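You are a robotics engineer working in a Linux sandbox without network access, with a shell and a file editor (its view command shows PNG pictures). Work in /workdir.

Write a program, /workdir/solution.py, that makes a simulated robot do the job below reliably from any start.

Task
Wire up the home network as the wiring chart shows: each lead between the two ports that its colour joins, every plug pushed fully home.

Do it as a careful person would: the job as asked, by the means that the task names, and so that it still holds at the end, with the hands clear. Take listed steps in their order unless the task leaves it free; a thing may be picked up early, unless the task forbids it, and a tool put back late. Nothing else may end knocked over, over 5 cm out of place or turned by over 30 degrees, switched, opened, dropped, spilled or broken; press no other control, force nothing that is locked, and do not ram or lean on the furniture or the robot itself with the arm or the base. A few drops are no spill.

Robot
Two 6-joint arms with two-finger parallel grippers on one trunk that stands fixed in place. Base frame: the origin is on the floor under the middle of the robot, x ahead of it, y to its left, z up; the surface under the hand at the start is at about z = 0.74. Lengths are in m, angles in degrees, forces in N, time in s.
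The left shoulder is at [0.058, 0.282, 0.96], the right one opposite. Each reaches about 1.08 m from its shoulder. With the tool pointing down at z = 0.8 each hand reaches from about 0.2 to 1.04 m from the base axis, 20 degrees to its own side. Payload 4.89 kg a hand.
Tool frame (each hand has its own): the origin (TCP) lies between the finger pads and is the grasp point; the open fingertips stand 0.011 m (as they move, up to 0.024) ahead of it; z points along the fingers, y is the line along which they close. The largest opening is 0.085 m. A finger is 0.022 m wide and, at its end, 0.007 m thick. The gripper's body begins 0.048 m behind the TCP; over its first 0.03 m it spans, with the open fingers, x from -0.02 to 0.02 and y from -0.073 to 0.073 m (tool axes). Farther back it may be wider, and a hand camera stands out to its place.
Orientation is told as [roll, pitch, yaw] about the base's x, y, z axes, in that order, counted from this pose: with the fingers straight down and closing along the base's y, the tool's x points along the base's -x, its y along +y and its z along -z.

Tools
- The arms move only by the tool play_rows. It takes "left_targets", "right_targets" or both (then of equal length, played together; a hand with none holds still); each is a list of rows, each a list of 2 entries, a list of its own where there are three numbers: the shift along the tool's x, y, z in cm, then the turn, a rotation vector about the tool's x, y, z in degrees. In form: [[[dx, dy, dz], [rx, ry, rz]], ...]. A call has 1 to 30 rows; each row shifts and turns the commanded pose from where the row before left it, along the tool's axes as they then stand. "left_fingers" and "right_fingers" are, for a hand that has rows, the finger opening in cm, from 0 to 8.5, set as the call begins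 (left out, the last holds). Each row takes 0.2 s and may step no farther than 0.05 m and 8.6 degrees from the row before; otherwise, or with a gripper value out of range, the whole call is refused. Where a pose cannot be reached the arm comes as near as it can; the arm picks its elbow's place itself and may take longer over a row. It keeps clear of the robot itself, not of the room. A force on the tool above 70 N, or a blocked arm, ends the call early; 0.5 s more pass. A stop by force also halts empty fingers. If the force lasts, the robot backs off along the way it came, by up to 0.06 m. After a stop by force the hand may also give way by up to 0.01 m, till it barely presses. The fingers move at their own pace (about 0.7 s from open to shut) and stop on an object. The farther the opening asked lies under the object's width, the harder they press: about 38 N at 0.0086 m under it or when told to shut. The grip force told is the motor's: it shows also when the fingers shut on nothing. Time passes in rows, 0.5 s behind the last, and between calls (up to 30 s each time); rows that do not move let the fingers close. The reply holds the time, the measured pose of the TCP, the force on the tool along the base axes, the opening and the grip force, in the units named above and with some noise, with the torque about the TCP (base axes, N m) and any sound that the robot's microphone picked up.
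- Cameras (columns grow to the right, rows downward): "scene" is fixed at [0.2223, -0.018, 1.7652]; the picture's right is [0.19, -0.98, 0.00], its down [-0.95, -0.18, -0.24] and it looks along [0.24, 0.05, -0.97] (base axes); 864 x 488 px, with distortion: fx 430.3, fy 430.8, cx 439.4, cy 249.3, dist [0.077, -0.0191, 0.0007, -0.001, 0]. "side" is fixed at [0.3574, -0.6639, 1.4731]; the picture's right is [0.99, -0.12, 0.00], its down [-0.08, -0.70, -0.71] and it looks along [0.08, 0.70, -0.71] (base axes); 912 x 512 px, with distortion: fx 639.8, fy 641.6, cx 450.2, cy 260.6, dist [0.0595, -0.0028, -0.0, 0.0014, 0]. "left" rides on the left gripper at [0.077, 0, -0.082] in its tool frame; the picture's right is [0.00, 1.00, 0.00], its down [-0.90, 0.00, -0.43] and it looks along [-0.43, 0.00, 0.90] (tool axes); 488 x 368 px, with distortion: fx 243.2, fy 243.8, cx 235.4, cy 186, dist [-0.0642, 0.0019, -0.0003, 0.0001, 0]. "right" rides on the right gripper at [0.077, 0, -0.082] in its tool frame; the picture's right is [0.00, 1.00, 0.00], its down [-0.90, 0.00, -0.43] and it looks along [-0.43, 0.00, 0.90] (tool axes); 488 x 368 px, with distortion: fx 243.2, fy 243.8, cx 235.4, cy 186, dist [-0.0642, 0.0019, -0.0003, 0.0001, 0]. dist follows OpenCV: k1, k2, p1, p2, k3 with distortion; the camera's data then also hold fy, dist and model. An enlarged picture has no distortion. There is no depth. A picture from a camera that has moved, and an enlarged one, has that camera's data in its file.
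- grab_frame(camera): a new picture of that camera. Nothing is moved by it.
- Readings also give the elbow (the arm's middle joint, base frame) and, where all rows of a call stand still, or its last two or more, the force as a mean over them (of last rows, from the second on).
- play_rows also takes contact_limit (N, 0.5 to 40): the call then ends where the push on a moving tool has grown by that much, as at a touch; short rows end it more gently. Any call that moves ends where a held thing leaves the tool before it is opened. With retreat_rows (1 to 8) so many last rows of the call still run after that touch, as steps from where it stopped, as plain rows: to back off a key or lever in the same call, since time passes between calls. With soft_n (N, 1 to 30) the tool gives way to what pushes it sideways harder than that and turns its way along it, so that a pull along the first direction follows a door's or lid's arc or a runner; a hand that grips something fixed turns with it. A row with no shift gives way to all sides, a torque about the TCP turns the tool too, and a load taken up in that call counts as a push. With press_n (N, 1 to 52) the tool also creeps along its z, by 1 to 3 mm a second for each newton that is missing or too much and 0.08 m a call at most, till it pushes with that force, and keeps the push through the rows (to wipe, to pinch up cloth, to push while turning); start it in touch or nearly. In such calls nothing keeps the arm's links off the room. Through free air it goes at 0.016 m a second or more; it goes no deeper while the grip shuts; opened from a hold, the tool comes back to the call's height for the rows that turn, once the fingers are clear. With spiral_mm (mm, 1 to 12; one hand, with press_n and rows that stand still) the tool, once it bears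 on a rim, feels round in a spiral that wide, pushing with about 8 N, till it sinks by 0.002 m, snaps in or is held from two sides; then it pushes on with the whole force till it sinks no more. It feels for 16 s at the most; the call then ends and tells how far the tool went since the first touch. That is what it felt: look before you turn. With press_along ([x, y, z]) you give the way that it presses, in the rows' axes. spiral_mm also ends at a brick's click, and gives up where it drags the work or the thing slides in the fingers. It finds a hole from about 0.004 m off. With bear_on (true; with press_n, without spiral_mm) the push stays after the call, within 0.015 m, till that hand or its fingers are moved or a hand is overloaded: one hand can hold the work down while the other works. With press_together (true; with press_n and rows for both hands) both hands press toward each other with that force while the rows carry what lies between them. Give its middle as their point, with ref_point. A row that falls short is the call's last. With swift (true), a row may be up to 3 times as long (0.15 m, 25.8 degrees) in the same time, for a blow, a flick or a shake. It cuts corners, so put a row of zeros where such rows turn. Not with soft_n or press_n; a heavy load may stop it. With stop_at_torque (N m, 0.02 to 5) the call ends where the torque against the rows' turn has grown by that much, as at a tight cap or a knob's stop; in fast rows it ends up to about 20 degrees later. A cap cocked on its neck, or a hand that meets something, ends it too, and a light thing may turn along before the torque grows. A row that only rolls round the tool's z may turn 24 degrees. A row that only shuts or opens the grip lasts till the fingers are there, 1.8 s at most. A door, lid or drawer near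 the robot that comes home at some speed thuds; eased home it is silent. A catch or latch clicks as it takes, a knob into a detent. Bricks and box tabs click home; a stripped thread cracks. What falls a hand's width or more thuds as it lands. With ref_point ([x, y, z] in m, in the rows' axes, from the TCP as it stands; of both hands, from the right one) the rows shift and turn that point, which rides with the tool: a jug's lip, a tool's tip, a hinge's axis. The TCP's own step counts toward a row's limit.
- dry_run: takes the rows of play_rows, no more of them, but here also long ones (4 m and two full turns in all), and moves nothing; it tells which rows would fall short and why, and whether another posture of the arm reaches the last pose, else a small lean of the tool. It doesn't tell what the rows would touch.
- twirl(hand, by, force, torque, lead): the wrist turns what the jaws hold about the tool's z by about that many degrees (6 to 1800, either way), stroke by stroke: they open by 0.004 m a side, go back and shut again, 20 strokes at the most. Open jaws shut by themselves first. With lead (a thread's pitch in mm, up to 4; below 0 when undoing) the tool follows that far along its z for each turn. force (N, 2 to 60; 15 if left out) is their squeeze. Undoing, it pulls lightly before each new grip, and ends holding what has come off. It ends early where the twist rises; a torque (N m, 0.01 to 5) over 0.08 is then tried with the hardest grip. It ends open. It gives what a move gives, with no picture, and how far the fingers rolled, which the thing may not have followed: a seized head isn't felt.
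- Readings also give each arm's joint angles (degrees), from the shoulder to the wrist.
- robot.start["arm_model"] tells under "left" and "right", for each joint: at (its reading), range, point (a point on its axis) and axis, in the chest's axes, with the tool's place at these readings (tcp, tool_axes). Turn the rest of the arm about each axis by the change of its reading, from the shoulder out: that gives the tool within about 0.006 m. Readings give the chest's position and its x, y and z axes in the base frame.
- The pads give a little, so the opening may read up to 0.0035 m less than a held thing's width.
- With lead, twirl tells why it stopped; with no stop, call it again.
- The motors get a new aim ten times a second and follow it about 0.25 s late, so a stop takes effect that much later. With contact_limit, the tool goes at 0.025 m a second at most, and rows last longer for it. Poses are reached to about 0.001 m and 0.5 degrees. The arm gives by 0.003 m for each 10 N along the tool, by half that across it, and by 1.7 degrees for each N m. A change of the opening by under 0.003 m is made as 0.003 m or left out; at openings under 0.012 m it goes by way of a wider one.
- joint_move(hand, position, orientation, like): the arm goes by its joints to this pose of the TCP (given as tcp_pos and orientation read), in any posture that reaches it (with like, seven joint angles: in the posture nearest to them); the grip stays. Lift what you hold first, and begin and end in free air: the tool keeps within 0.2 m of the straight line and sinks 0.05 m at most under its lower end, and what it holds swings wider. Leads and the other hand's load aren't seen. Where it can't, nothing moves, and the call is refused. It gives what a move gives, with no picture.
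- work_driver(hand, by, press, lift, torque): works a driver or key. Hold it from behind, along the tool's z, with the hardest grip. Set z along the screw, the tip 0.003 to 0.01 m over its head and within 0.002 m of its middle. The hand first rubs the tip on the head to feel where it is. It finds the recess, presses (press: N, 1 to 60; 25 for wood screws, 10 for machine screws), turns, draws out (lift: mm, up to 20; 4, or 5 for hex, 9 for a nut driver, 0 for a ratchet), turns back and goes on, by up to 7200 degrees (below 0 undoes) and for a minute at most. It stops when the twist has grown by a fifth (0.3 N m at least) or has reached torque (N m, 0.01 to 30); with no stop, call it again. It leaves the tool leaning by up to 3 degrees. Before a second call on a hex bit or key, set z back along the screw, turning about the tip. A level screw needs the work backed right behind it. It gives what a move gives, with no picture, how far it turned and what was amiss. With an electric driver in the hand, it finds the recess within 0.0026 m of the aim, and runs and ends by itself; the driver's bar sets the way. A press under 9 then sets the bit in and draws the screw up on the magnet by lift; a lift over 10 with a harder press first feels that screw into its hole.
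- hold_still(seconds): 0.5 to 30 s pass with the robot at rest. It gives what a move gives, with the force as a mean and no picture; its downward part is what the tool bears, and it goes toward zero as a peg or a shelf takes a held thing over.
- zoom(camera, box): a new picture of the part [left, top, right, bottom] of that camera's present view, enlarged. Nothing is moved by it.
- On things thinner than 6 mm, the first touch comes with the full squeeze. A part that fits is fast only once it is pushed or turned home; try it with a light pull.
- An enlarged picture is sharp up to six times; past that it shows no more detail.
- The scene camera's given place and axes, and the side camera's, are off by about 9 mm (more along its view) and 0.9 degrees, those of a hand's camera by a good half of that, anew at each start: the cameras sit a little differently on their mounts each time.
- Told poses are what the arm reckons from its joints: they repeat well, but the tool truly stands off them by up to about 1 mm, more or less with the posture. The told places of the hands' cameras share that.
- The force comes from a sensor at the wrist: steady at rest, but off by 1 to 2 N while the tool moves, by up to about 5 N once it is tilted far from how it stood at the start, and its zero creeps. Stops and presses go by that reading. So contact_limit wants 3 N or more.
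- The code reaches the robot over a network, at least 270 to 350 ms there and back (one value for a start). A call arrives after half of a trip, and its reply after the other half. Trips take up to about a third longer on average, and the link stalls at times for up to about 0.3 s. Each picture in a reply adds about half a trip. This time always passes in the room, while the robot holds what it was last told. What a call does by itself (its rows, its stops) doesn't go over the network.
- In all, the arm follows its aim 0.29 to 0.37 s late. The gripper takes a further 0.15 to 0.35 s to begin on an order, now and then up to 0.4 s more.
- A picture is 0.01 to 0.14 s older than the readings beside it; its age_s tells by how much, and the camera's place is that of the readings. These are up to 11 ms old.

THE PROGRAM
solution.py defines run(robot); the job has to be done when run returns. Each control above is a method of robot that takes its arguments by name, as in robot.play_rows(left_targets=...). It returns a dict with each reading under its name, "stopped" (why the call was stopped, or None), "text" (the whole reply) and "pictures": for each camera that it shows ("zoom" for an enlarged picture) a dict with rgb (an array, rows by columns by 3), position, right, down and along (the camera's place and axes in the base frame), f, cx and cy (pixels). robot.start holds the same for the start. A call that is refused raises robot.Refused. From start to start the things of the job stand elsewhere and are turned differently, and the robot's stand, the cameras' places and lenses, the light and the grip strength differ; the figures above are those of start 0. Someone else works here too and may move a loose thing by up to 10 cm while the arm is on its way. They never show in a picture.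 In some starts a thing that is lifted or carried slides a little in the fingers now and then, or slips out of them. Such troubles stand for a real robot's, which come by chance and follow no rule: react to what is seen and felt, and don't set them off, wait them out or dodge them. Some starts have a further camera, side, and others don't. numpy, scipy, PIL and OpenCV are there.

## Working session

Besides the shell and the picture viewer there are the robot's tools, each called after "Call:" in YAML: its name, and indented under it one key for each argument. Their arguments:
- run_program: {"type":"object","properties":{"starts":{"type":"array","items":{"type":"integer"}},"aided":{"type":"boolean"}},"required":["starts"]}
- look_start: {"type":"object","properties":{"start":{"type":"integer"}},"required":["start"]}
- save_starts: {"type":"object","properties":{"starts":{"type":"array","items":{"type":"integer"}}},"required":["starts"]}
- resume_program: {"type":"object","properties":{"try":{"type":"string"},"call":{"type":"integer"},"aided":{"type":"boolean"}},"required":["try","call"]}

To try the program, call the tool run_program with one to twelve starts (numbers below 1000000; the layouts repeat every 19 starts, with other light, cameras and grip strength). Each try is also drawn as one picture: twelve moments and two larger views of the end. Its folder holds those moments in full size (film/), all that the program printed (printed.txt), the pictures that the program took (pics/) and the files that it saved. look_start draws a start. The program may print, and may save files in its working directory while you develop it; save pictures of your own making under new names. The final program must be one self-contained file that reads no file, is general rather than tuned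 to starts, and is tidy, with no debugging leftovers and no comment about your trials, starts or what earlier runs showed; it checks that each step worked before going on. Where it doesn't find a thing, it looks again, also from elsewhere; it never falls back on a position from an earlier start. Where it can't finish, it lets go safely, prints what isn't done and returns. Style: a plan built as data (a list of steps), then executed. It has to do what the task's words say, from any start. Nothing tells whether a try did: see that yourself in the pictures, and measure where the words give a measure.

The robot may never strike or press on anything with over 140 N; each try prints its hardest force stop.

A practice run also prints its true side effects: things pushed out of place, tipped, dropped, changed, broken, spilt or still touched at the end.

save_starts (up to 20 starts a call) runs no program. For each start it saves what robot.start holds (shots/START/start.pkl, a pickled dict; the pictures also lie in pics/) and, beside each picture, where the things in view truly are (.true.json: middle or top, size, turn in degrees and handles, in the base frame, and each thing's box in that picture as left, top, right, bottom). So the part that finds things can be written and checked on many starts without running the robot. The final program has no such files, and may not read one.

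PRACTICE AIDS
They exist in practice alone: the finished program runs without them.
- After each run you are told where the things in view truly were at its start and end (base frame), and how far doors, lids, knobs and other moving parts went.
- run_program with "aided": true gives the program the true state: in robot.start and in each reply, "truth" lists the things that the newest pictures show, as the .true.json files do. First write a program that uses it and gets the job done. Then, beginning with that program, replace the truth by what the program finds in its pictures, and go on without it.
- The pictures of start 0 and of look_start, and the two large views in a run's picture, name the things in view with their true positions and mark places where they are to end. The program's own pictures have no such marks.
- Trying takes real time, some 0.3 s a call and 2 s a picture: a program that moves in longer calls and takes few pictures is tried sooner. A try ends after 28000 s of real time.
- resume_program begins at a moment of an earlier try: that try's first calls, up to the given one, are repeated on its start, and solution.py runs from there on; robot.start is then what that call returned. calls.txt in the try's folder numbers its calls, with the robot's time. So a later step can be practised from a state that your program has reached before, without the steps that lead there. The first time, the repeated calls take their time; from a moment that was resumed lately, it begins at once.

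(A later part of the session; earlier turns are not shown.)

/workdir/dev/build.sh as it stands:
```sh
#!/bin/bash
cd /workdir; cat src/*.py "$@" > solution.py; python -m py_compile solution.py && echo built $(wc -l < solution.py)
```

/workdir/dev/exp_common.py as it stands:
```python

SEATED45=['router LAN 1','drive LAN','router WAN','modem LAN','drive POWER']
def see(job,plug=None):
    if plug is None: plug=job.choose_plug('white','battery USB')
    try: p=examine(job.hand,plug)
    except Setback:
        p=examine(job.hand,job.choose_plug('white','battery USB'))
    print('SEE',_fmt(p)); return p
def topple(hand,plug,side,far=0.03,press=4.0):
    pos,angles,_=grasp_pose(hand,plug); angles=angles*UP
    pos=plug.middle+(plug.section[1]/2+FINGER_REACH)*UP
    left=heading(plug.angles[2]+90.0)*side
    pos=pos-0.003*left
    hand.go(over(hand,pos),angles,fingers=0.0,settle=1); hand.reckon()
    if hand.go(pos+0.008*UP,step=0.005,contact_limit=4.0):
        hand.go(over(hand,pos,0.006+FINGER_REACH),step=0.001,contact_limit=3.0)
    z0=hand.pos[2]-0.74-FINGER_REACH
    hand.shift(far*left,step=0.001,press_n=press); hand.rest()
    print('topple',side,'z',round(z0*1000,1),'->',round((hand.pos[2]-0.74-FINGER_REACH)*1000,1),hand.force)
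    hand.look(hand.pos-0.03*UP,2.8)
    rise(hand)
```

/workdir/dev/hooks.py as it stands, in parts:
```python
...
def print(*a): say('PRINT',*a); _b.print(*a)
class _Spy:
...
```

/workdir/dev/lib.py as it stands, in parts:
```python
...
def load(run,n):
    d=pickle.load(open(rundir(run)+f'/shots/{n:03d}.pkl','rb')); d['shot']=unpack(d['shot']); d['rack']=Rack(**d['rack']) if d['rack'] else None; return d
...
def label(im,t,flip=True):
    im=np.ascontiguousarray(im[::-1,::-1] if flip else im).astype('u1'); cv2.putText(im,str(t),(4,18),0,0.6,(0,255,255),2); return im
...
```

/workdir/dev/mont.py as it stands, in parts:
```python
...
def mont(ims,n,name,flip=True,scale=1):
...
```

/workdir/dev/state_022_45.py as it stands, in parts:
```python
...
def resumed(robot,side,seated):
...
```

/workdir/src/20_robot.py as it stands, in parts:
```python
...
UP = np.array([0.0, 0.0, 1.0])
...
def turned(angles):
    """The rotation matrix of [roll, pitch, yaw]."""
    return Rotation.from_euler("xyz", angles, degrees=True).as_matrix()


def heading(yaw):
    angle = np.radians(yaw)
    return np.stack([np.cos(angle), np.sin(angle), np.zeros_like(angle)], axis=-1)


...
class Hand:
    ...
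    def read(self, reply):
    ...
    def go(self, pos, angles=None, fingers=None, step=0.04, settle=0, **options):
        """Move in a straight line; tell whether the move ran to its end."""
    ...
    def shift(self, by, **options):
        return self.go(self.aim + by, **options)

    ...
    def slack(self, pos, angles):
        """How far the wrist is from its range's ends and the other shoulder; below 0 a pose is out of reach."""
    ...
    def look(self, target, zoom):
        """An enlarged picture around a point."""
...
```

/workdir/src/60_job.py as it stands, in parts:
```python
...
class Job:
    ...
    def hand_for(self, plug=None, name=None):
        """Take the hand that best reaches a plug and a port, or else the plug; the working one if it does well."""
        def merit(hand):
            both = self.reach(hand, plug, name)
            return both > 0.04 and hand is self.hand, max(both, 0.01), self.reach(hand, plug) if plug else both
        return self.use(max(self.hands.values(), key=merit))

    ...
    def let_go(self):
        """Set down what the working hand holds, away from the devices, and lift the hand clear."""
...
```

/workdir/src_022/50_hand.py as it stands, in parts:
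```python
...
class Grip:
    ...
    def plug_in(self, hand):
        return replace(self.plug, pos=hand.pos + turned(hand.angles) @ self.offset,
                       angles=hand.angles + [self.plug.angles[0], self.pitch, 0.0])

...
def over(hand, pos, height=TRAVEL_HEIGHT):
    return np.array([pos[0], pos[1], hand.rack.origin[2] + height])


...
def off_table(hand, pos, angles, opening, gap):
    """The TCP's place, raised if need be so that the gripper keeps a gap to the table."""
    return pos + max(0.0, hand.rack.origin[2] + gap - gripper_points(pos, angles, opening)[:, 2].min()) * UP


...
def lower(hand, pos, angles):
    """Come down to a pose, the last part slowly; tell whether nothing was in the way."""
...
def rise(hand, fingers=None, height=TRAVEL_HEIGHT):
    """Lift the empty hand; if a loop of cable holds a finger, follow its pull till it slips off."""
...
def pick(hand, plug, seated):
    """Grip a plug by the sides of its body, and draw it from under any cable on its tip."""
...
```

View /workdir/view/show.png

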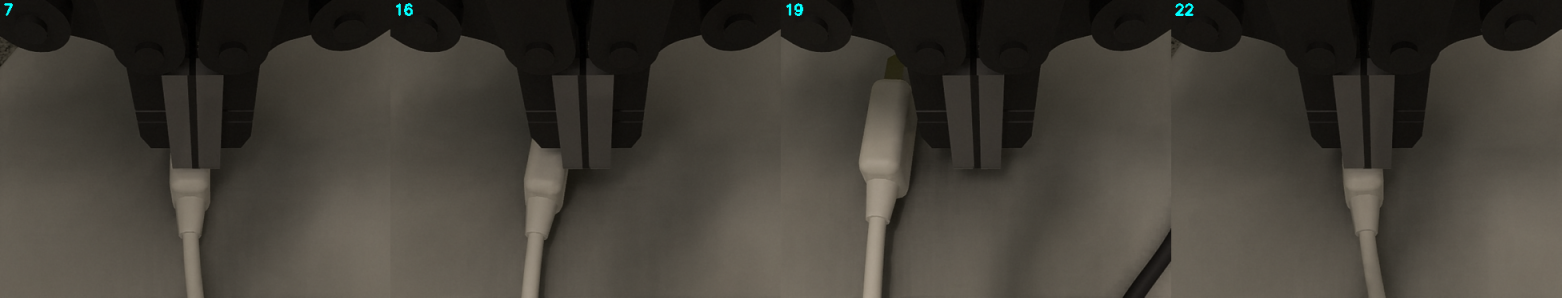

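```bash
cd /workdir && cat >> dev/exp_common.py <<'EOF'
def roll_here(job,plug,roll,ahead=0.0):
    hand=job.hand
    grip=pick(hand,plug,job.seated)
    angles=np.array([roll,0.0,hand.aim_angles[2]])
    front=grip.plug_in(hand).pos+ahead*heading(plug.angles[2])
    pos=over(hand,front,0.009)-turned(angles)@grip.offset
    pos=off_table(hand,pos,angles,hand.width+0.012,0.002)
    print('slack',round(hand.slack(pos,angles),3),'plug height',round(1000*((pos+turned(angles)@grip.offset)[2]-0.74),1))
    hand.shift(0.008*UP,step=0.004)
    ok=hand.go(pos+0.008*UP,angles,step=0.004,contact_limit=6.0)
    ok2=lower(hand,pos,angles)
    print('rolled',ok,ok2,hand.angles.round(1),hand.width)
    hand.look(front,2.0)
    hand.grip(hand.width+0.012)
    hand.look(front,2.0)
    rise(hand)
EOF
cat > dev/exp1.py <<'EOF'

def run(robot):
    job=resumed(_Spy(robot),'left',SEATED45)
    p=see(job)
    for roll in (55.0,-55.0):
        if not p.on_side: break
        job.hand_for(p)
        try: roll_here(job,p,roll)
        except Setback as e: print(e); job.let_go()
        p=see(job)
EOF
dev/build.sh dev/hooks.py dev/state_022_45.py dev/exp_common.py dev/exp1.py
```

```text
built 1695
```

Call:
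resume_program:
  try: "022_start45"
  call: 261

```text
start 45: the program ran to its end; ended at 774 s after 55 calls; force stops 0; side effects: none; picture: runs/027_start45/film.png
truly, at the start (base frame, m): black lead middle [0.417, 0.106, 0.743]; black plug middle [0.434, 0.245, 0.746], turned -10.0 degrees; black plug middle [0.473, 0.236, 0.746], turned -11.0 degrees; red lead middle [0.315, -0.107, 0.742]; red plug middle [0.326, -0.248, 0.746], turned -167.0 degrees; red plug middle [0.365, -0.239, 0.746], turned -167.0 degrees; white lead middle [0.442, 0.073, 0.744]; white plug middle [0.349, 0.186, 0.745], turned 23.0 degrees; white plug middle [0.399, 0.203, 0.746], turned 39.0 degrees; blue lead middle [0.513, -0.153, 0.742]; blue plug middle [0.41, -0.254, 0.746], turned 143.0 degrees; blue plug middle [0.443, -0.277, 0.746], turned 143.0 degrees; yellow lead middle [0.577, 0.053, 0.742]; yellow plug middle [0.542, 0.189, 0.746], turned 5.0 degrees; yellow plug middle [0.582, 0.198, 0.746], turned 5.0 degrees; wiring chart middle [0.841, 0.014, 0.948], turned -90.0 degrees
truly, at the end (base frame, m): black lead middle [0.425, 0.104, 0.743]; black plug middle [0.434, 0.245, 0.746], turned -11.0 degrees; black plug middle [0.473, 0.236, 0.746], turned -11.0 degrees; red lead middle [0.315, -0.107, 0.742]; red plug middle [0.326, -0.248, 0.746], turned -167.0 degrees; red plug middle [0.365, -0.239, 0.746], turned -168.0 degrees; white lead middle [0.474, -0.051, 0.758]; white plug middle [0.341, 0.158, 0.745], turned -155.0 degrees; white plug middle [0.594, -0.22, 0.787], turned -90.0 degrees; blue lead middle [0.529, 0.095, 0.762]; blue plug middle [0.596, 0.233, 0.786], turned 90.0 degrees; blue plug middle [0.596, -0.058, 0.786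], turned -90.0 degrees; yellow lead middle [0.519, -0.142, 0.77]; yellow plug middle [0.596, -0.102, 0.786], turned -90.0 degrees; yellow plug middle [0.596, -0.262, 0.786], turned -90.0 degrees; folded white t-shirt middle [0.45, 0.505, 0.771], turned -89.0 degrees
SEE <white usb [345.3 167.4 748. ] [ 90.4   0.  117.3] s0.99>
slack 0.156 plug height 19.8
rolled False True [ 54.9  -0.1 117.2] 0.0099
SEE <white usb [343.2 164.  748. ] [ 90.1   0.  113.7] s0.94>
slack 0.01 plug height 19.2
rolled False True [-55.3   0.  113.6] 0.0099
SEE <white usb [342.2 158.  744.5] [  2.   0. 115.] s0.97>
```

Call:
resume_program:
  try: "022_start45"
  call: 428

```text
start 45: the program ran to its end; ended at 1219 s after 47 calls; force stops 0; side effects: none; picture: runs/028_start45/film.png
truly, at the start (base frame, m): black lead middle [0.417, 0.106, 0.743]; black plug middle [0.434, 0.245, 0.746], turned -10.0 degrees; black plug middle [0.473, 0.236, 0.746], turned -11.0 degrees; red lead middle [0.315, -0.107, 0.742]; red plug middle [0.326, -0.248, 0.746], turned -167.0 degrees; red plug middle [0.365, -0.239, 0.746], turned -167.0 degrees; white lead middle [0.442, 0.073, 0.744]; white plug middle [0.349, 0.186, 0.745], turned 23.0 degrees; white plug middle [0.399, 0.203, 0.746], turned 39.0 degrees; blue lead middle [0.513, -0.153, 0.742]; blue plug middle [0.41, -0.254, 0.746], turned 143.0 degrees; blue plug middle [0.443, -0.277, 0.746], turned 143.0 degrees; yellow lead middle [0.577, 0.053, 0.742]; yellow plug middle [0.542, 0.189, 0.746], turned 5.0 degrees; yellow plug middle [0.582, 0.198, 0.746], turned 5.0 degrees; wiring chart middle [0.841, 0.014, 0.948], turned -90.0 degrees
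truly, at the end (base frame, m): black lead middle [0.4, 0.068, 0.744]; black plug middle [0.425, 0.21, 0.746], turned -18.0 degrees; black plug middle [0.463, 0.191, 0.746], turned -18.0 degrees; red lead middle [0.315, -0.107, 0.742]; red plug middle [0.326, -0.248, 0.746], turned -167.0 degrees; red plug middle [0.365, -0.239, 0.746], turned -167.0 degrees; white lead middle [0.409, -0.077, 0.761]; white plug middle [0.293, 0.066, 0.749], turned -76.0 degrees; white plug middle [0.594, -0.22, 0.786], turned -91.0 degrees; blue lead middle [0.529, 0.095, 0.762]; blue plug middle [0.596, 0.233, 0.786], turned 90.0 degrees; blue plug middle [0.596, -0.058, 0.786], turned -90.0 degrees; yellow lead middle [0.518, -0.145, 0.77]; yellow plug middle [0.596, -0.102, 0.786], turned -90.0 degrees; yellow plug middle [0.596, -0.262, 0.786], turned -90.0 degrees; spacer middle [0.348, -0.341, 0.746], turned 90.0 degrees
SEE <white usb [292.2  58.6 748.2] [94.2  0.  12.4] s0.95>
slack 0.106 plug height 19.1
rolled True True [54.8  0.3 12. ] 0.0099
SEE <white usb [292.9  65.3 748.2] [100.    0.   14.3] s0.98>
the plug has moved
SEE <white usb [292.9  65.5 748.2] [100.    0.   14.2] s0.97>
```

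```bash
cd /workdir && cat > dev/byname.py <<'EOF'
exec(open('/workdir/dev/lib.py').read())
ims=[]
for run in sys.argv[2:]:
  for n in range(1,200):
    try: d=load(run,n)
    except FileNotFoundError: break
    if d['by'] in sys.argv[1].split(','): ims.append(label(np.clip(d['shot'].rgb*1.3,0,255),f"{run}:{n} {d['angles'][0]:.0f}"))
mont(ims,int(os.environ.get('C',5)),'/workdir/view/show.png',False,float(os.environ.get('X',0.68)))
EOF
python dev/byname.py roll_here,pick 027/45 028/45; grep "stop at\|REACH" runs/027_start45/out.txt | cut -c1-220
```

```text
[  682 c16 p7]     stop at [356.3 174.5 777.6] [-5.6 -1.1  2.3] w 0.0099
[  737 c39 p16]     stop at [330.  156.  778.9] [ 6.  -2.5  1.3] w 0.0099
```

View /workdir/view/show.png

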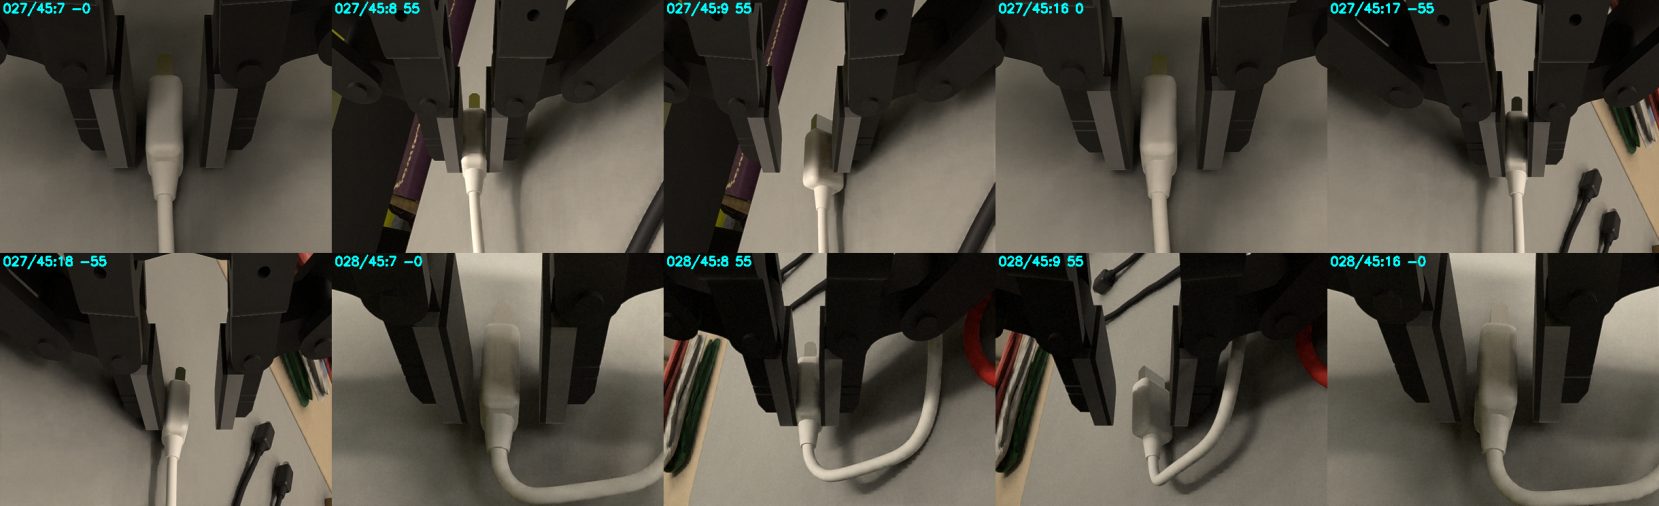

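```bash
cd /workdir; ls; wc -l src/*.py; cat dev/build.sh
```

```text
__pycache__
dev
pics
runs
shots
solution.py
src
src_011
src_012
src_014
src_016
src_017
src_021
src_022
start0
view
   61 src/10_head.py
  202 src/20_robot.py
  149 src/30_rack.py
  257 src/40_plugs.py
  451 src/50_hand.py
  389 src/60_job.py
 1509 total
#!/bin/bash
cd /workdir; cat src/*.py "$@" > solution.py; python -m py_compile solution.py && echo built $(wc -l < solution.py)
```

```bash
cd /workdir; cat src/60_job.py
```

```text
# ---------------------------------------------------------------- the job

SEARCH_VIEWS = ((0.57, 0.2, 1.29), (0.5, 0.17, 1.31), (0.63, 0.17, 1.25), (0.54, 0.25, 1.31))
CALIBRATION_VIEWS = ((30.0, 0.0, 0.27), (55.0, -30.0, 0.26), (55.0, 0.0, 0.24), (55.0, 30.0, 0.26))
TRIES = 8
MOVES = 10
ROOM = 0.072
SURE_SCORE = 0.62


class Job:
    """What is known of the workplace, and the steps that a plan can name."""

    def __init__(self, robot):
        self.hands = {side: Hand(robot, side) for side in ("left", "right")}
        self.hand = None
        self.seated, self.pushed_at = set(), set()
        self.view = self.table = None
        self.attempt, self.pushes = 0, 0
        self.ruled_out, self.moves, self.tried_at = [], [], []

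    def use(self, hand):
        """Let one hand work, with the other one out of its way."""
        if self.hand is not hand:
            self.stand_clear()
            self.hand = hand
            hand.travel(*self.doorway(hand))
        return hand

    @staticmethod
    def doorway(hand):
        """The pose by which a hand comes to the table and leaves it."""
        return np.array([0.38, hand.sign * 0.64, 1.22]), [0.0, 0.0, hand.sign * 20.0]

    def park(self, hand):
        if hand.rack is not None:
            rise(hand, height=CLEAR_HEIGHT)
            hand.travel(hand.rack.world([-0.17, hand.sign * 0.2, 0.36]), [0.0, 0.0, 0.0])
        hand.travel(*self.doorway(hand))
        hand.go(np.array([-0.02, hand.sign * 0.82, 1.22]), [0.0, 0.0, hand.sign * 80.0])

    def find_devices(self):
        """Look for the row of devices from above, from other places at each new attempt; both hands have to agree."""
        ahead, aside, height = SEARCH_VIEWS[self.attempt % len(SEARCH_VIEWS)]
        racks = []
        for hand in self.hands.values():
            hand.go(np.array([ahead, hand.sign * aside, height]), [0.0, 0.0, 0.0], settle=2)
            racks.append(find_rack(hand.look(np.array([ahead + 0.07, hand.sign * 0.08, 0.8]), 1.2).without_fingers()))
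        if any(rack is None for rack in racks) or np.linalg.norm(racks[0].origin - racks[1].origin) > 0.05:
            raise Setback("the devices were not found")
        for hand in self.hands.values():
            self.park(hand)
            hand.rack = Rack((racks[0].origin + racks[1].origin) / 2, (racks[0].yaw + racks[1].yaw) / 2)

    def calibrate_camera(self, side):
        """Calibrate a hand's camera on the ports, from other places at each new attempt."""
        hand, aside = self.use(self.hands[side]), (0.0, 0.03, 0.06, -0.02)[self.attempt % 4]
        rack, shots, places = hand.rack, [], [0.19 - aside, -0.03 + aside]
        hand.travel(rack.world([-0.15, hand.sign * 0.2, 0.3]), [0.0, 0.0, rack.yaw])
        for tilt, yaw, distance in CALIBRATION_VIEWS:
            for place in places:
                target = rack.world([0.0, hand.sign * place, PORT_HEIGHT])
                hand.go(*view_pose(target, distance, tilt, rack.yaw + hand.sign * yaw), settle=2)
                shots.append(hand.look(target, 1.7).remounted(-hand.mount))
            places.reverse()
        hand.go(rack.world([-0.17, hand.sign * 0.1, 0.3]), [0.0, 0.0, rack.yaw], settle=1)
        mount, rack, agreeing = calibrate(shots, rack)
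        if agreeing < 25 or abs(rack.origin[2] - TABLE_Z) > 0.006:
            raise Setback("the views of the ports do not agree")
        for other in self.hands.values():
            if not other.mount.any():
                other.rack = rack
        hand.mount = mount
        table = rack.world([-0.17, 0.0, 0.0])
        hand.white = np.median(hand.look(table, 1.5).rgb.reshape(-1, 3), axis=0)
        hand.white /= hand.white.mean()

    def survey(self):
        """Look over the table before the devices, from another place at each new attempt."""
        hand, rack, aside = self.hand, self.hand.rack, (0.0, 0.12, -0.06)[self.attempt % 3]
        rise(hand, height=CLEAR_HEIGHT)
        if not hand.travel(rack.world([-0.19, hand.sign * (0.04 + aside), 0.47]), [0.0, 2.0, rack.yaw], fingers=0.03, settle=2):
            raise Setback("the hand did not get over the table")
        shots = [hand.look(rack.world([x, y, 0.0]), 2.5) for x in (-0.09, -0.28) for y in (0.2, -0.2)]
        self.view = top_view(shots, hand.white, rack.world([-0.18, 0.0, 0.007]), rack.yaw, (0.44, 0.92))
        x, y, _ = np.moveaxis(rack.local(self.view.grid), -1, 0)
        beside = np.abs(y) > RACK_HALF_LENGTH
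        table = table_top(self.view.rgb, self.view.seen, ~beside & (x > -0.03), hand.white, CELL)
        self.table = np.where(beside, table, np.logical_or.accumulate(table[::-1])[::-1] & (x < 0.002))
        eye = rack.local(shots[0].origin)
        scale = (eye[2] - PORT_HEIGHT) / (eye[2] - 0.007)
        for colour, like in self.view.like.items():
            for name in self.seated.intersection(CHART[colour]):
                like[(eye[0] + scale * (x - eye[0]) > -0.04) & (np.abs(eye[1] + scale * (y - eye[1]) - PORTS[name][0]) < 0.013)] = 0.0

    def loose_plugs(self, colour):
        """The plugs of a lead that the last survey shows on the table; doubtful ones only if there are no others."""
        plugs = match_plugs(colour, self.view.like[colour], self.view.grid, self.hand.rack.yaw, self.table)
        plugs = [plug for plug in plugs if not self.is_ruled_out(plug)] or plugs
        return [plug for plug in plugs if plug is plugs[0] or plug.score > max(0.55, plugs[0].score - 0.4)][:len(self.open_ports(colour))]

    def is_ruled_out(self, plug):
        return any(np.linalg.norm(plug.middle - spot) < 0.015 for spot in self.ruled_out)

    def open_ports(self, colour):
        return [name for name in CHART[colour] if name not in self.seated]

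    def clearance(self, plug):
        return -self.hand.rack.local(plug.middle)[0]

    def reach(self, hand, plug=None, name=None):
        """The least slack that a hand has at a plug and at a port."""
        poses = []
        if plug is not None:
            poses.append(grasp_pose(hand, plug)[:2])
        if name is not None:
            poses.append((hand.rack.port(name) + GRIP_HEIGHT * UP, [0.0, 0.0, hand.rack.yaw]))
        return min(hand.slack(spot, angles) for pos, angles in poses for spot in (pos, over(hand, pos)))

    def choose_plug(self, colour, name):
        """The loose plug for a port: a sure one of its kind; a near one with room to grip it, or else the outer one."""
        self.survey()
        plugs, rack = self.loose_plugs(colour), self.hand.rack
        if not plugs:
            raise Setback("no loose plug was seen")

        def cost(plug):
            cramped = not has_room(rack, self.seated, *grasp_pose(self.hand, plug))
            way = -self.clearance(plug) if cramped else np.linalg.norm(plug.pos - rack.port(name)) + 2.0 * self.clearance(plug)
            return plug.score < SURE_SCORE, plug.kind != PORTS[name][1], cramped, way
        return min(plugs, key=cost)

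    def hand_for(self, plug=None, name=None):
        """Take the hand that best reaches a plug and a port, or else the plug; the working one if it does well."""
        def merit(hand):
            both = self.reach(hand, plug, name)
            return both > 0.04 and hand is self.hand, max(both, 0.01), self.reach(hand, plug) if plug else both
        return self.use(max(self.hands.values(), key=merit))

    def clear_places(self, plug, path, name, near):
        """Places before the devices at which a hand could fetch a plug for a port: bare ones near a point first.

        The plug and a path of its cable don't count as in the way.
        """
        view, rack = self.view, self.hand.rack
        bare = (view.cables < 0.6).astype(np.uint8)
        for points, wide in ((plug.world([[0.008, 0.0, 0.0], [-BODY_LENGTH, 0.0, 0.0]]), 0.022), (path, 0.008)):
            cv2.polylines(bare, [view.pixels(points)[:, ::-1].astype(np.int32)], False, 1, round(wide / CELL))
        room = CELL * cv2.distanceTransform(bare & self.table, cv2.DIST_L2, 3)[::10, ::10].ravel()
        spots = view.grid[::10, ::10].reshape(-1, 3)
        order = np.argsort(np.linalg.norm(spots - near, axis=1) - 12.0 * np.minimum(room, 0.032))
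        for spot in spots[order][room[order] > 0.0]:
            place = replace(plug, pos=spot, angles=np.array([0.0, 0.0, rack.yaw]))
            if self.is_open(spot) and max(self.reach(hand, place, name) for hand in self.hands.values()) > 0.02:
                yield spot

    def on_table(self, point):
        return self.view.sample(self.table, point[None])[0]

    def is_open(self, point):
        """Whether a point is over the table before the devices, and far enough from them for the gripper."""
        x, y, _ = self.hand.rack.local(point)
        return x < -0.115 and abs(y) < 0.29 and self.on_table(point)

    def drag(self, plug, _name):
        drag_out(self.hand, plug, max(ROOM, self.clearance(plug) + 0.015))

    def part(self, plug, name):
        """Slide a plug aslant from what lies beside it, the way on which least is in the way."""
        _, angles, opening = grasp_pose(self.hand, plug)
        frame = turned([0.0, 0.0, plug.angles[2]])
        ways = [way for way in 0.05 * heading(np.array([20.0, -20.0, 160.0, -160.0])) if self.is_open(plug.middle + frame @ way)]
        if ways:
            way = min(ways, key=lambda way: sum(len(crowding(plug.strands - share * way[:2], opening)) for share in (0.3, 0.6, 1.0)))
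            slide(self.hand, plug, plug.middle + (plug.section[1] / 2 + FINGER_REACH) * UP, angles * UP, frame @ way)
        else:
            self.tug(plug, name)

    def pulls(self, plug, name):
        """Holds on a plug's cable and poses to draw them to: first those that bring the plug to a clear place."""
        hand, rack = self.hand, self.hand.rack
        path = follow_cable(self.view, plug)
        anchors = [rack.port(port) for port in self.seated.intersection(CHART[plug.colour])]
        holds = [hold for hold in cable_holds(hand, self.view, plug, path, self.seated)
                 if self.on_table(hold.pos) and all(np.linalg.norm(hold.pos - spot) > 0.015 for spot in self.tried_at)]
        for hold in holds[:6]:
            near = hold.pos + max(0.0, 0.09 - hold.length) * heading(hold.away)
            for spot in self.clear_places(plug, path[:round(hold.length / CABLE_STEP) + 12], name, near):
                way = bearing(spot - plug.middle)
                pos, turn = spot + hold.length * heading(way), wrapped(way - hold.away)
                if (np.linalg.norm(spot - plug.middle) > 0.06 and abs(turn) < 70.0
                        and all(np.linalg.norm(pos - anchor) < LEAD_LENGTH - hold.length - 0.08 for anchor in anchors)):
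                    yield hold, pos, hold.angles + [0.0, 0.0, turn]
        for hold in holds:
            onward = rack.local(hold.pos + 0.08 * heading(hold.away))
            yield hold, rack.world(np.clip(onward, [-0.28, -0.25, 0.0], [-0.14, 0.25, 0.0])), hold.angles

    def tug(self, plug, name):
        """Draw a plug by its cable into the open."""
        for hold, spot, angles in self.pulls(plug, name):
            pos = over(self.hand, spot, FINGER_REACH + 0.018)
            if self.hand.slack(pos, angles) > 0.015 and self.is_open(pos):
                self.tried_at.append(hold.pos)
                tug(self.hand, plug.colour, hold, pos, angles)
                return
        raise Setback("there is no way to draw the plug by its cable")

    def fetch(self, plug, name):
        """Pick up a plug and push it into its port; or else lay it down for a new grip."""
        hand = self.hand
        self.tried_at.append(plug.middle)
        grip = pick(hand, plug, self.seated)
        name = min(self.open_ports(plug.colour), key=lambda port: (PORTS[port][1] != grip.plug.kind, port != name))
        square = PORTS[name][1] == grip.plug.kind and abs(hand.width - BODIES[grip.plug.kind][1]) < 0.0009
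        if square and self.reach(hand, name=name) > 0.005:
            self.pushed_at.add(name)
            self.pushes += 1
            if insert(hand, grip, name):
                self.seated.add(name)
                return
        roll, yaw = (55.0 * (-1.0) ** len(self.moves), hand.rack.yaw) if grip.plug.on_side else (0.0, plug.angles[2])
        for spot in self.clear_places(plug, follow_cable(self.view, plug)[:10], name, plug.middle):
            place = replace(plug, pos=spot + 0.01 * heading(yaw), angles=np.array([0.0, 0.0, yaw]))
            if self.reach(hand, place) > 0.015:
                put_down(hand, grip, place, roll)
                return
        raise Setback("there is no place to lay the plug")

    def moves_for(self, plug):
        """What can be done with a plug, the most promising first."""
        rack = self.hand.rack
        pos, angles, opening = grasp_pose(self.hand, plug)
        if plug.strands is None:
            return [self.tug]
        if not has_room(rack, self.seated, pos, angles, opening):
            return [self.drag, self.tug] if has_room(rack, self.seated, *drag_pose(rack, plug), 0.0) else [self.tug]
        crowd = crowding(plug.strands, opening)
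        crowded = len(crowd) > 20
        covered = crowded and max(crowd.min(), -crowd.max()) < plug.section[0] / 2
        if covered or plug.angles[1] > 25.0:
            return [self.tug, self.fetch]
        if crowded or any(np.linalg.norm(plug.middle - spot) < 0.005 for spot in self.tried_at):
            return [self.tug, self.fetch] if self.part in self.moves[-3:] else [self.part]
        return [self.fetch, self.tug]

    def advance(self, colour, name):
        """Bring a loose plug into its port, or to where it is easier to grip; no move is made three times running.

        A plug of the other kind is passed over once, since moving one end of a lead can roll the other on its side.
        """
        plug = self.choose_plug(colour, name)
        hand = self.hand_for(plug, name)
        if self.reach(hand, plug) > 0.005 and not self.is_ruled_out(plug):
            self.ruled_out.append(plug.middle)
            plug = examine(hand, plug)
            if plug.kind != PORTS[name][1] and len(self.ruled_out) == 1 and len(self.open_ports(colour)) == 2:
                return
        self.ruled_out = []
        move = min(self.moves_for(plug), key=lambda move: self.moves[-2:] == [move, move])
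        self.moves.append(move)
        move(plug, name)

    def next_to_clear(self, colour):
        """A loose plug that lies under a lead's ports, or one in its way out; and the clearance that it needs."""
        rack, found, goal = self.hand.rack, None, ROOM + 0.02
        plugs = [plug for lead in CHART for plug in self.loose_plugs(lead) if plug.score > SURE_SCORE and not self.is_ruled_out(plug)]
        for plug in sorted(plugs, key=self.clearance):
            aside = rack.local(plug.middle)[1]
            if found is not None:
                if self.clearance(plug) < goal + 0.02 and abs(aside - rack.local(found.middle)[1]) < 0.035:
                    found, goal = plug, goal + 0.035
            elif self.clearance(plug) < ROOM and min(abs(aside - PORTS[name][0]) for name in CHART[colour]) < 0.13:
                found = plug
        return found, goal

    def clear_ports(self, colour):
        """Draw loose plugs out from under a lead's ports, where they could not be gripped once those are filled."""
        while len(self.moves) < MOVES // 2:
            self.survey()
            plug, goal = self.next_to_clear(colour)
            if plug is None:
                return
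            hand = self.hand_for(plug)
            self.ruled_out.append(plug.middle)
            plug = examine(hand, plug)
            self.ruled_out.pop()
            self.moves.append(self.drag)
            if has_room(hand.rack, self.seated, *drag_pose(hand.rack, plug), 0.0):
                drag_out(hand, plug, goal)
            else:
                self.tug(plug, None)

    def secure(self, colour, name):
        """Look whether a port has its plug, and push that again if it stands out."""
        hand = self.hand_for(name=name)
        for _ in range(3):
            plug = plug_in_port(hand, colour, name)
            if plug is None:
                self.seated.discard(name)
                self.pushed_at.discard(name)
                return False
            if name in self.seated and hand.rack.local(plug.pos)[0] > -0.0009:
                return True
            self.seated.add(name)
            self.pushes += 1
            press_again(hand, plug, name)
        raise Setback("the plug does not go home")

    def connect(self, colour, name):
        """See to it that a port has its plug fully home."""
        while not (name in self.pushed_at and self.secure(colour, name)):
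            if len(self.moves) >= MOVES:
                raise Setback("the plug is not in yet")
            self.advance(colour, name)

    def let_go(self):
        """Set down what the working hand holds, away from the devices, and lift the hand clear."""
        hand = self.hand
        if hand is not None and hand.rack is not None:
            if THINNEST_CABLE < hand.width < 0.024 and hand.squeeze > 5.0:
                hand.shift(-max(0.0, 0.13 + hand.rack.local(hand.aim)[0]) * heading(hand.rack.yaw), step=0.005, contact_limit=6.0)
                lower(hand, off_table(hand, over(hand, hand.aim, 0.0), hand.aim_angles, 0.03, 0.003), hand.aim_angles)
            rise(hand, hand.width + 0.012 if hand.squeeze > 5.0 else None)

    def stand_clear(self):
        if self.hand is not None:
            self.park(self.hand)

    def hindrance(self, colour, points):
        """How much a seated lead is likely to be in the way at these points of another, most of all near the devices."""
        rack = self.hand.rack
        ports, out = np.array([rack.port(name) for name in CHART[colour]]), -heading(rack.yaw)
        sag = math.sqrt(LEAD_LENGTH ** 2 - np.sum((ports[0] - ports[1]) ** 2)) / 2
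        hull = cv2.convexHull(np.float32([*ports, *(ports + 0.08 * out), ports.mean(axis=0) + (sag + 0.02) * out])[:, :2].copy())
        inside = np.array([cv2.pointPolygonTest(hull, tuple(point[:2]), True) for point in points])
        depth = rack.local(points)[:, 0]
        return np.mean(ramp(inside, -0.04, 0.02) + ramp(depth, -0.12, -0.02) * (0.5 + 3.5 * ramp(inside, -0.13, -0.02)) + 0.1 * depth)

    def wiring_plan(self):
        """The steps of the wiring: the leads in the order in which they least cover each other."""
        rack = self.hand.rack
        plugs = {colour: self.loose_plugs(colour) for colour in CHART}
        ends = {colour: [np.r_[[plug.middle] * 4, follow_cable(self.view, plug)[:40:5]] for plug in plugs[colour]] for colour in CHART}
        costs = {(first, later): sum(self.hindrance(first, end) for end in ends[later]) for first, later in permutations(CHART, 2)}
        plan = []
        for colour in min(permutations(CHART), key=lambda order: sum(costs[pair] for pair in combinations(order, 2))):
            start = plugs[colour][0].pos if plugs[colour] else rack.origin
            names = sorted(CHART[colour], key=lambda name: (PORTS[name][1] == "barrel", np.linalg.norm(rack.port(name) - start)))
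            plan += [("clear_ports", colour)] + [("connect", colour, name) for name in names]
        return plan

    def execute(self, plan):
        """Carry out each step, trying again after a setback; give the steps that were not done."""
        undone = []
        for step, *arguments in plan:
            self.ruled_out, self.moves, self.tried_at = [], [], []
            for self.attempt in range(TRIES):
                try:
                    getattr(self, step)(*arguments)
                    break
                except Setback as setback:
                    print(f"{step} {', '.join(arguments)}: {setback}")
                    with suppress(Setback):
                        self.let_go()
            else:
                undone.append((step, *arguments))
        return undone


SETUP_PLAN = [("find_devices",), ("calibrate_camera", "right"), ("calibrate_camera", "left"), ("survey",)]
CHECK_PLAN = sorted((("connect", colour, name) for colour in CHART for name in CHART[colour]), key=lambda step: -PORTS[step[2]][0])


def run(robot):
    job = Job(robot)
    undone = CHECK_PLAN
    if not any(job.execute([step]) for step in SETUP_PLAN):
        job.execute(job.wiring_plan())
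        for _ in range(3):
            pushes = job.pushes
            undone = job.execute(CHECK_PLAN)
            if job.pushes == pushes:
                break
    job.execute([("stand_clear",)])
    for _, colour, name in undone:
        print(f"Not done: the {colour} lead is not home in {name}.")
    if not undone:
        print("All five leads are wired as the chart shows.")
```

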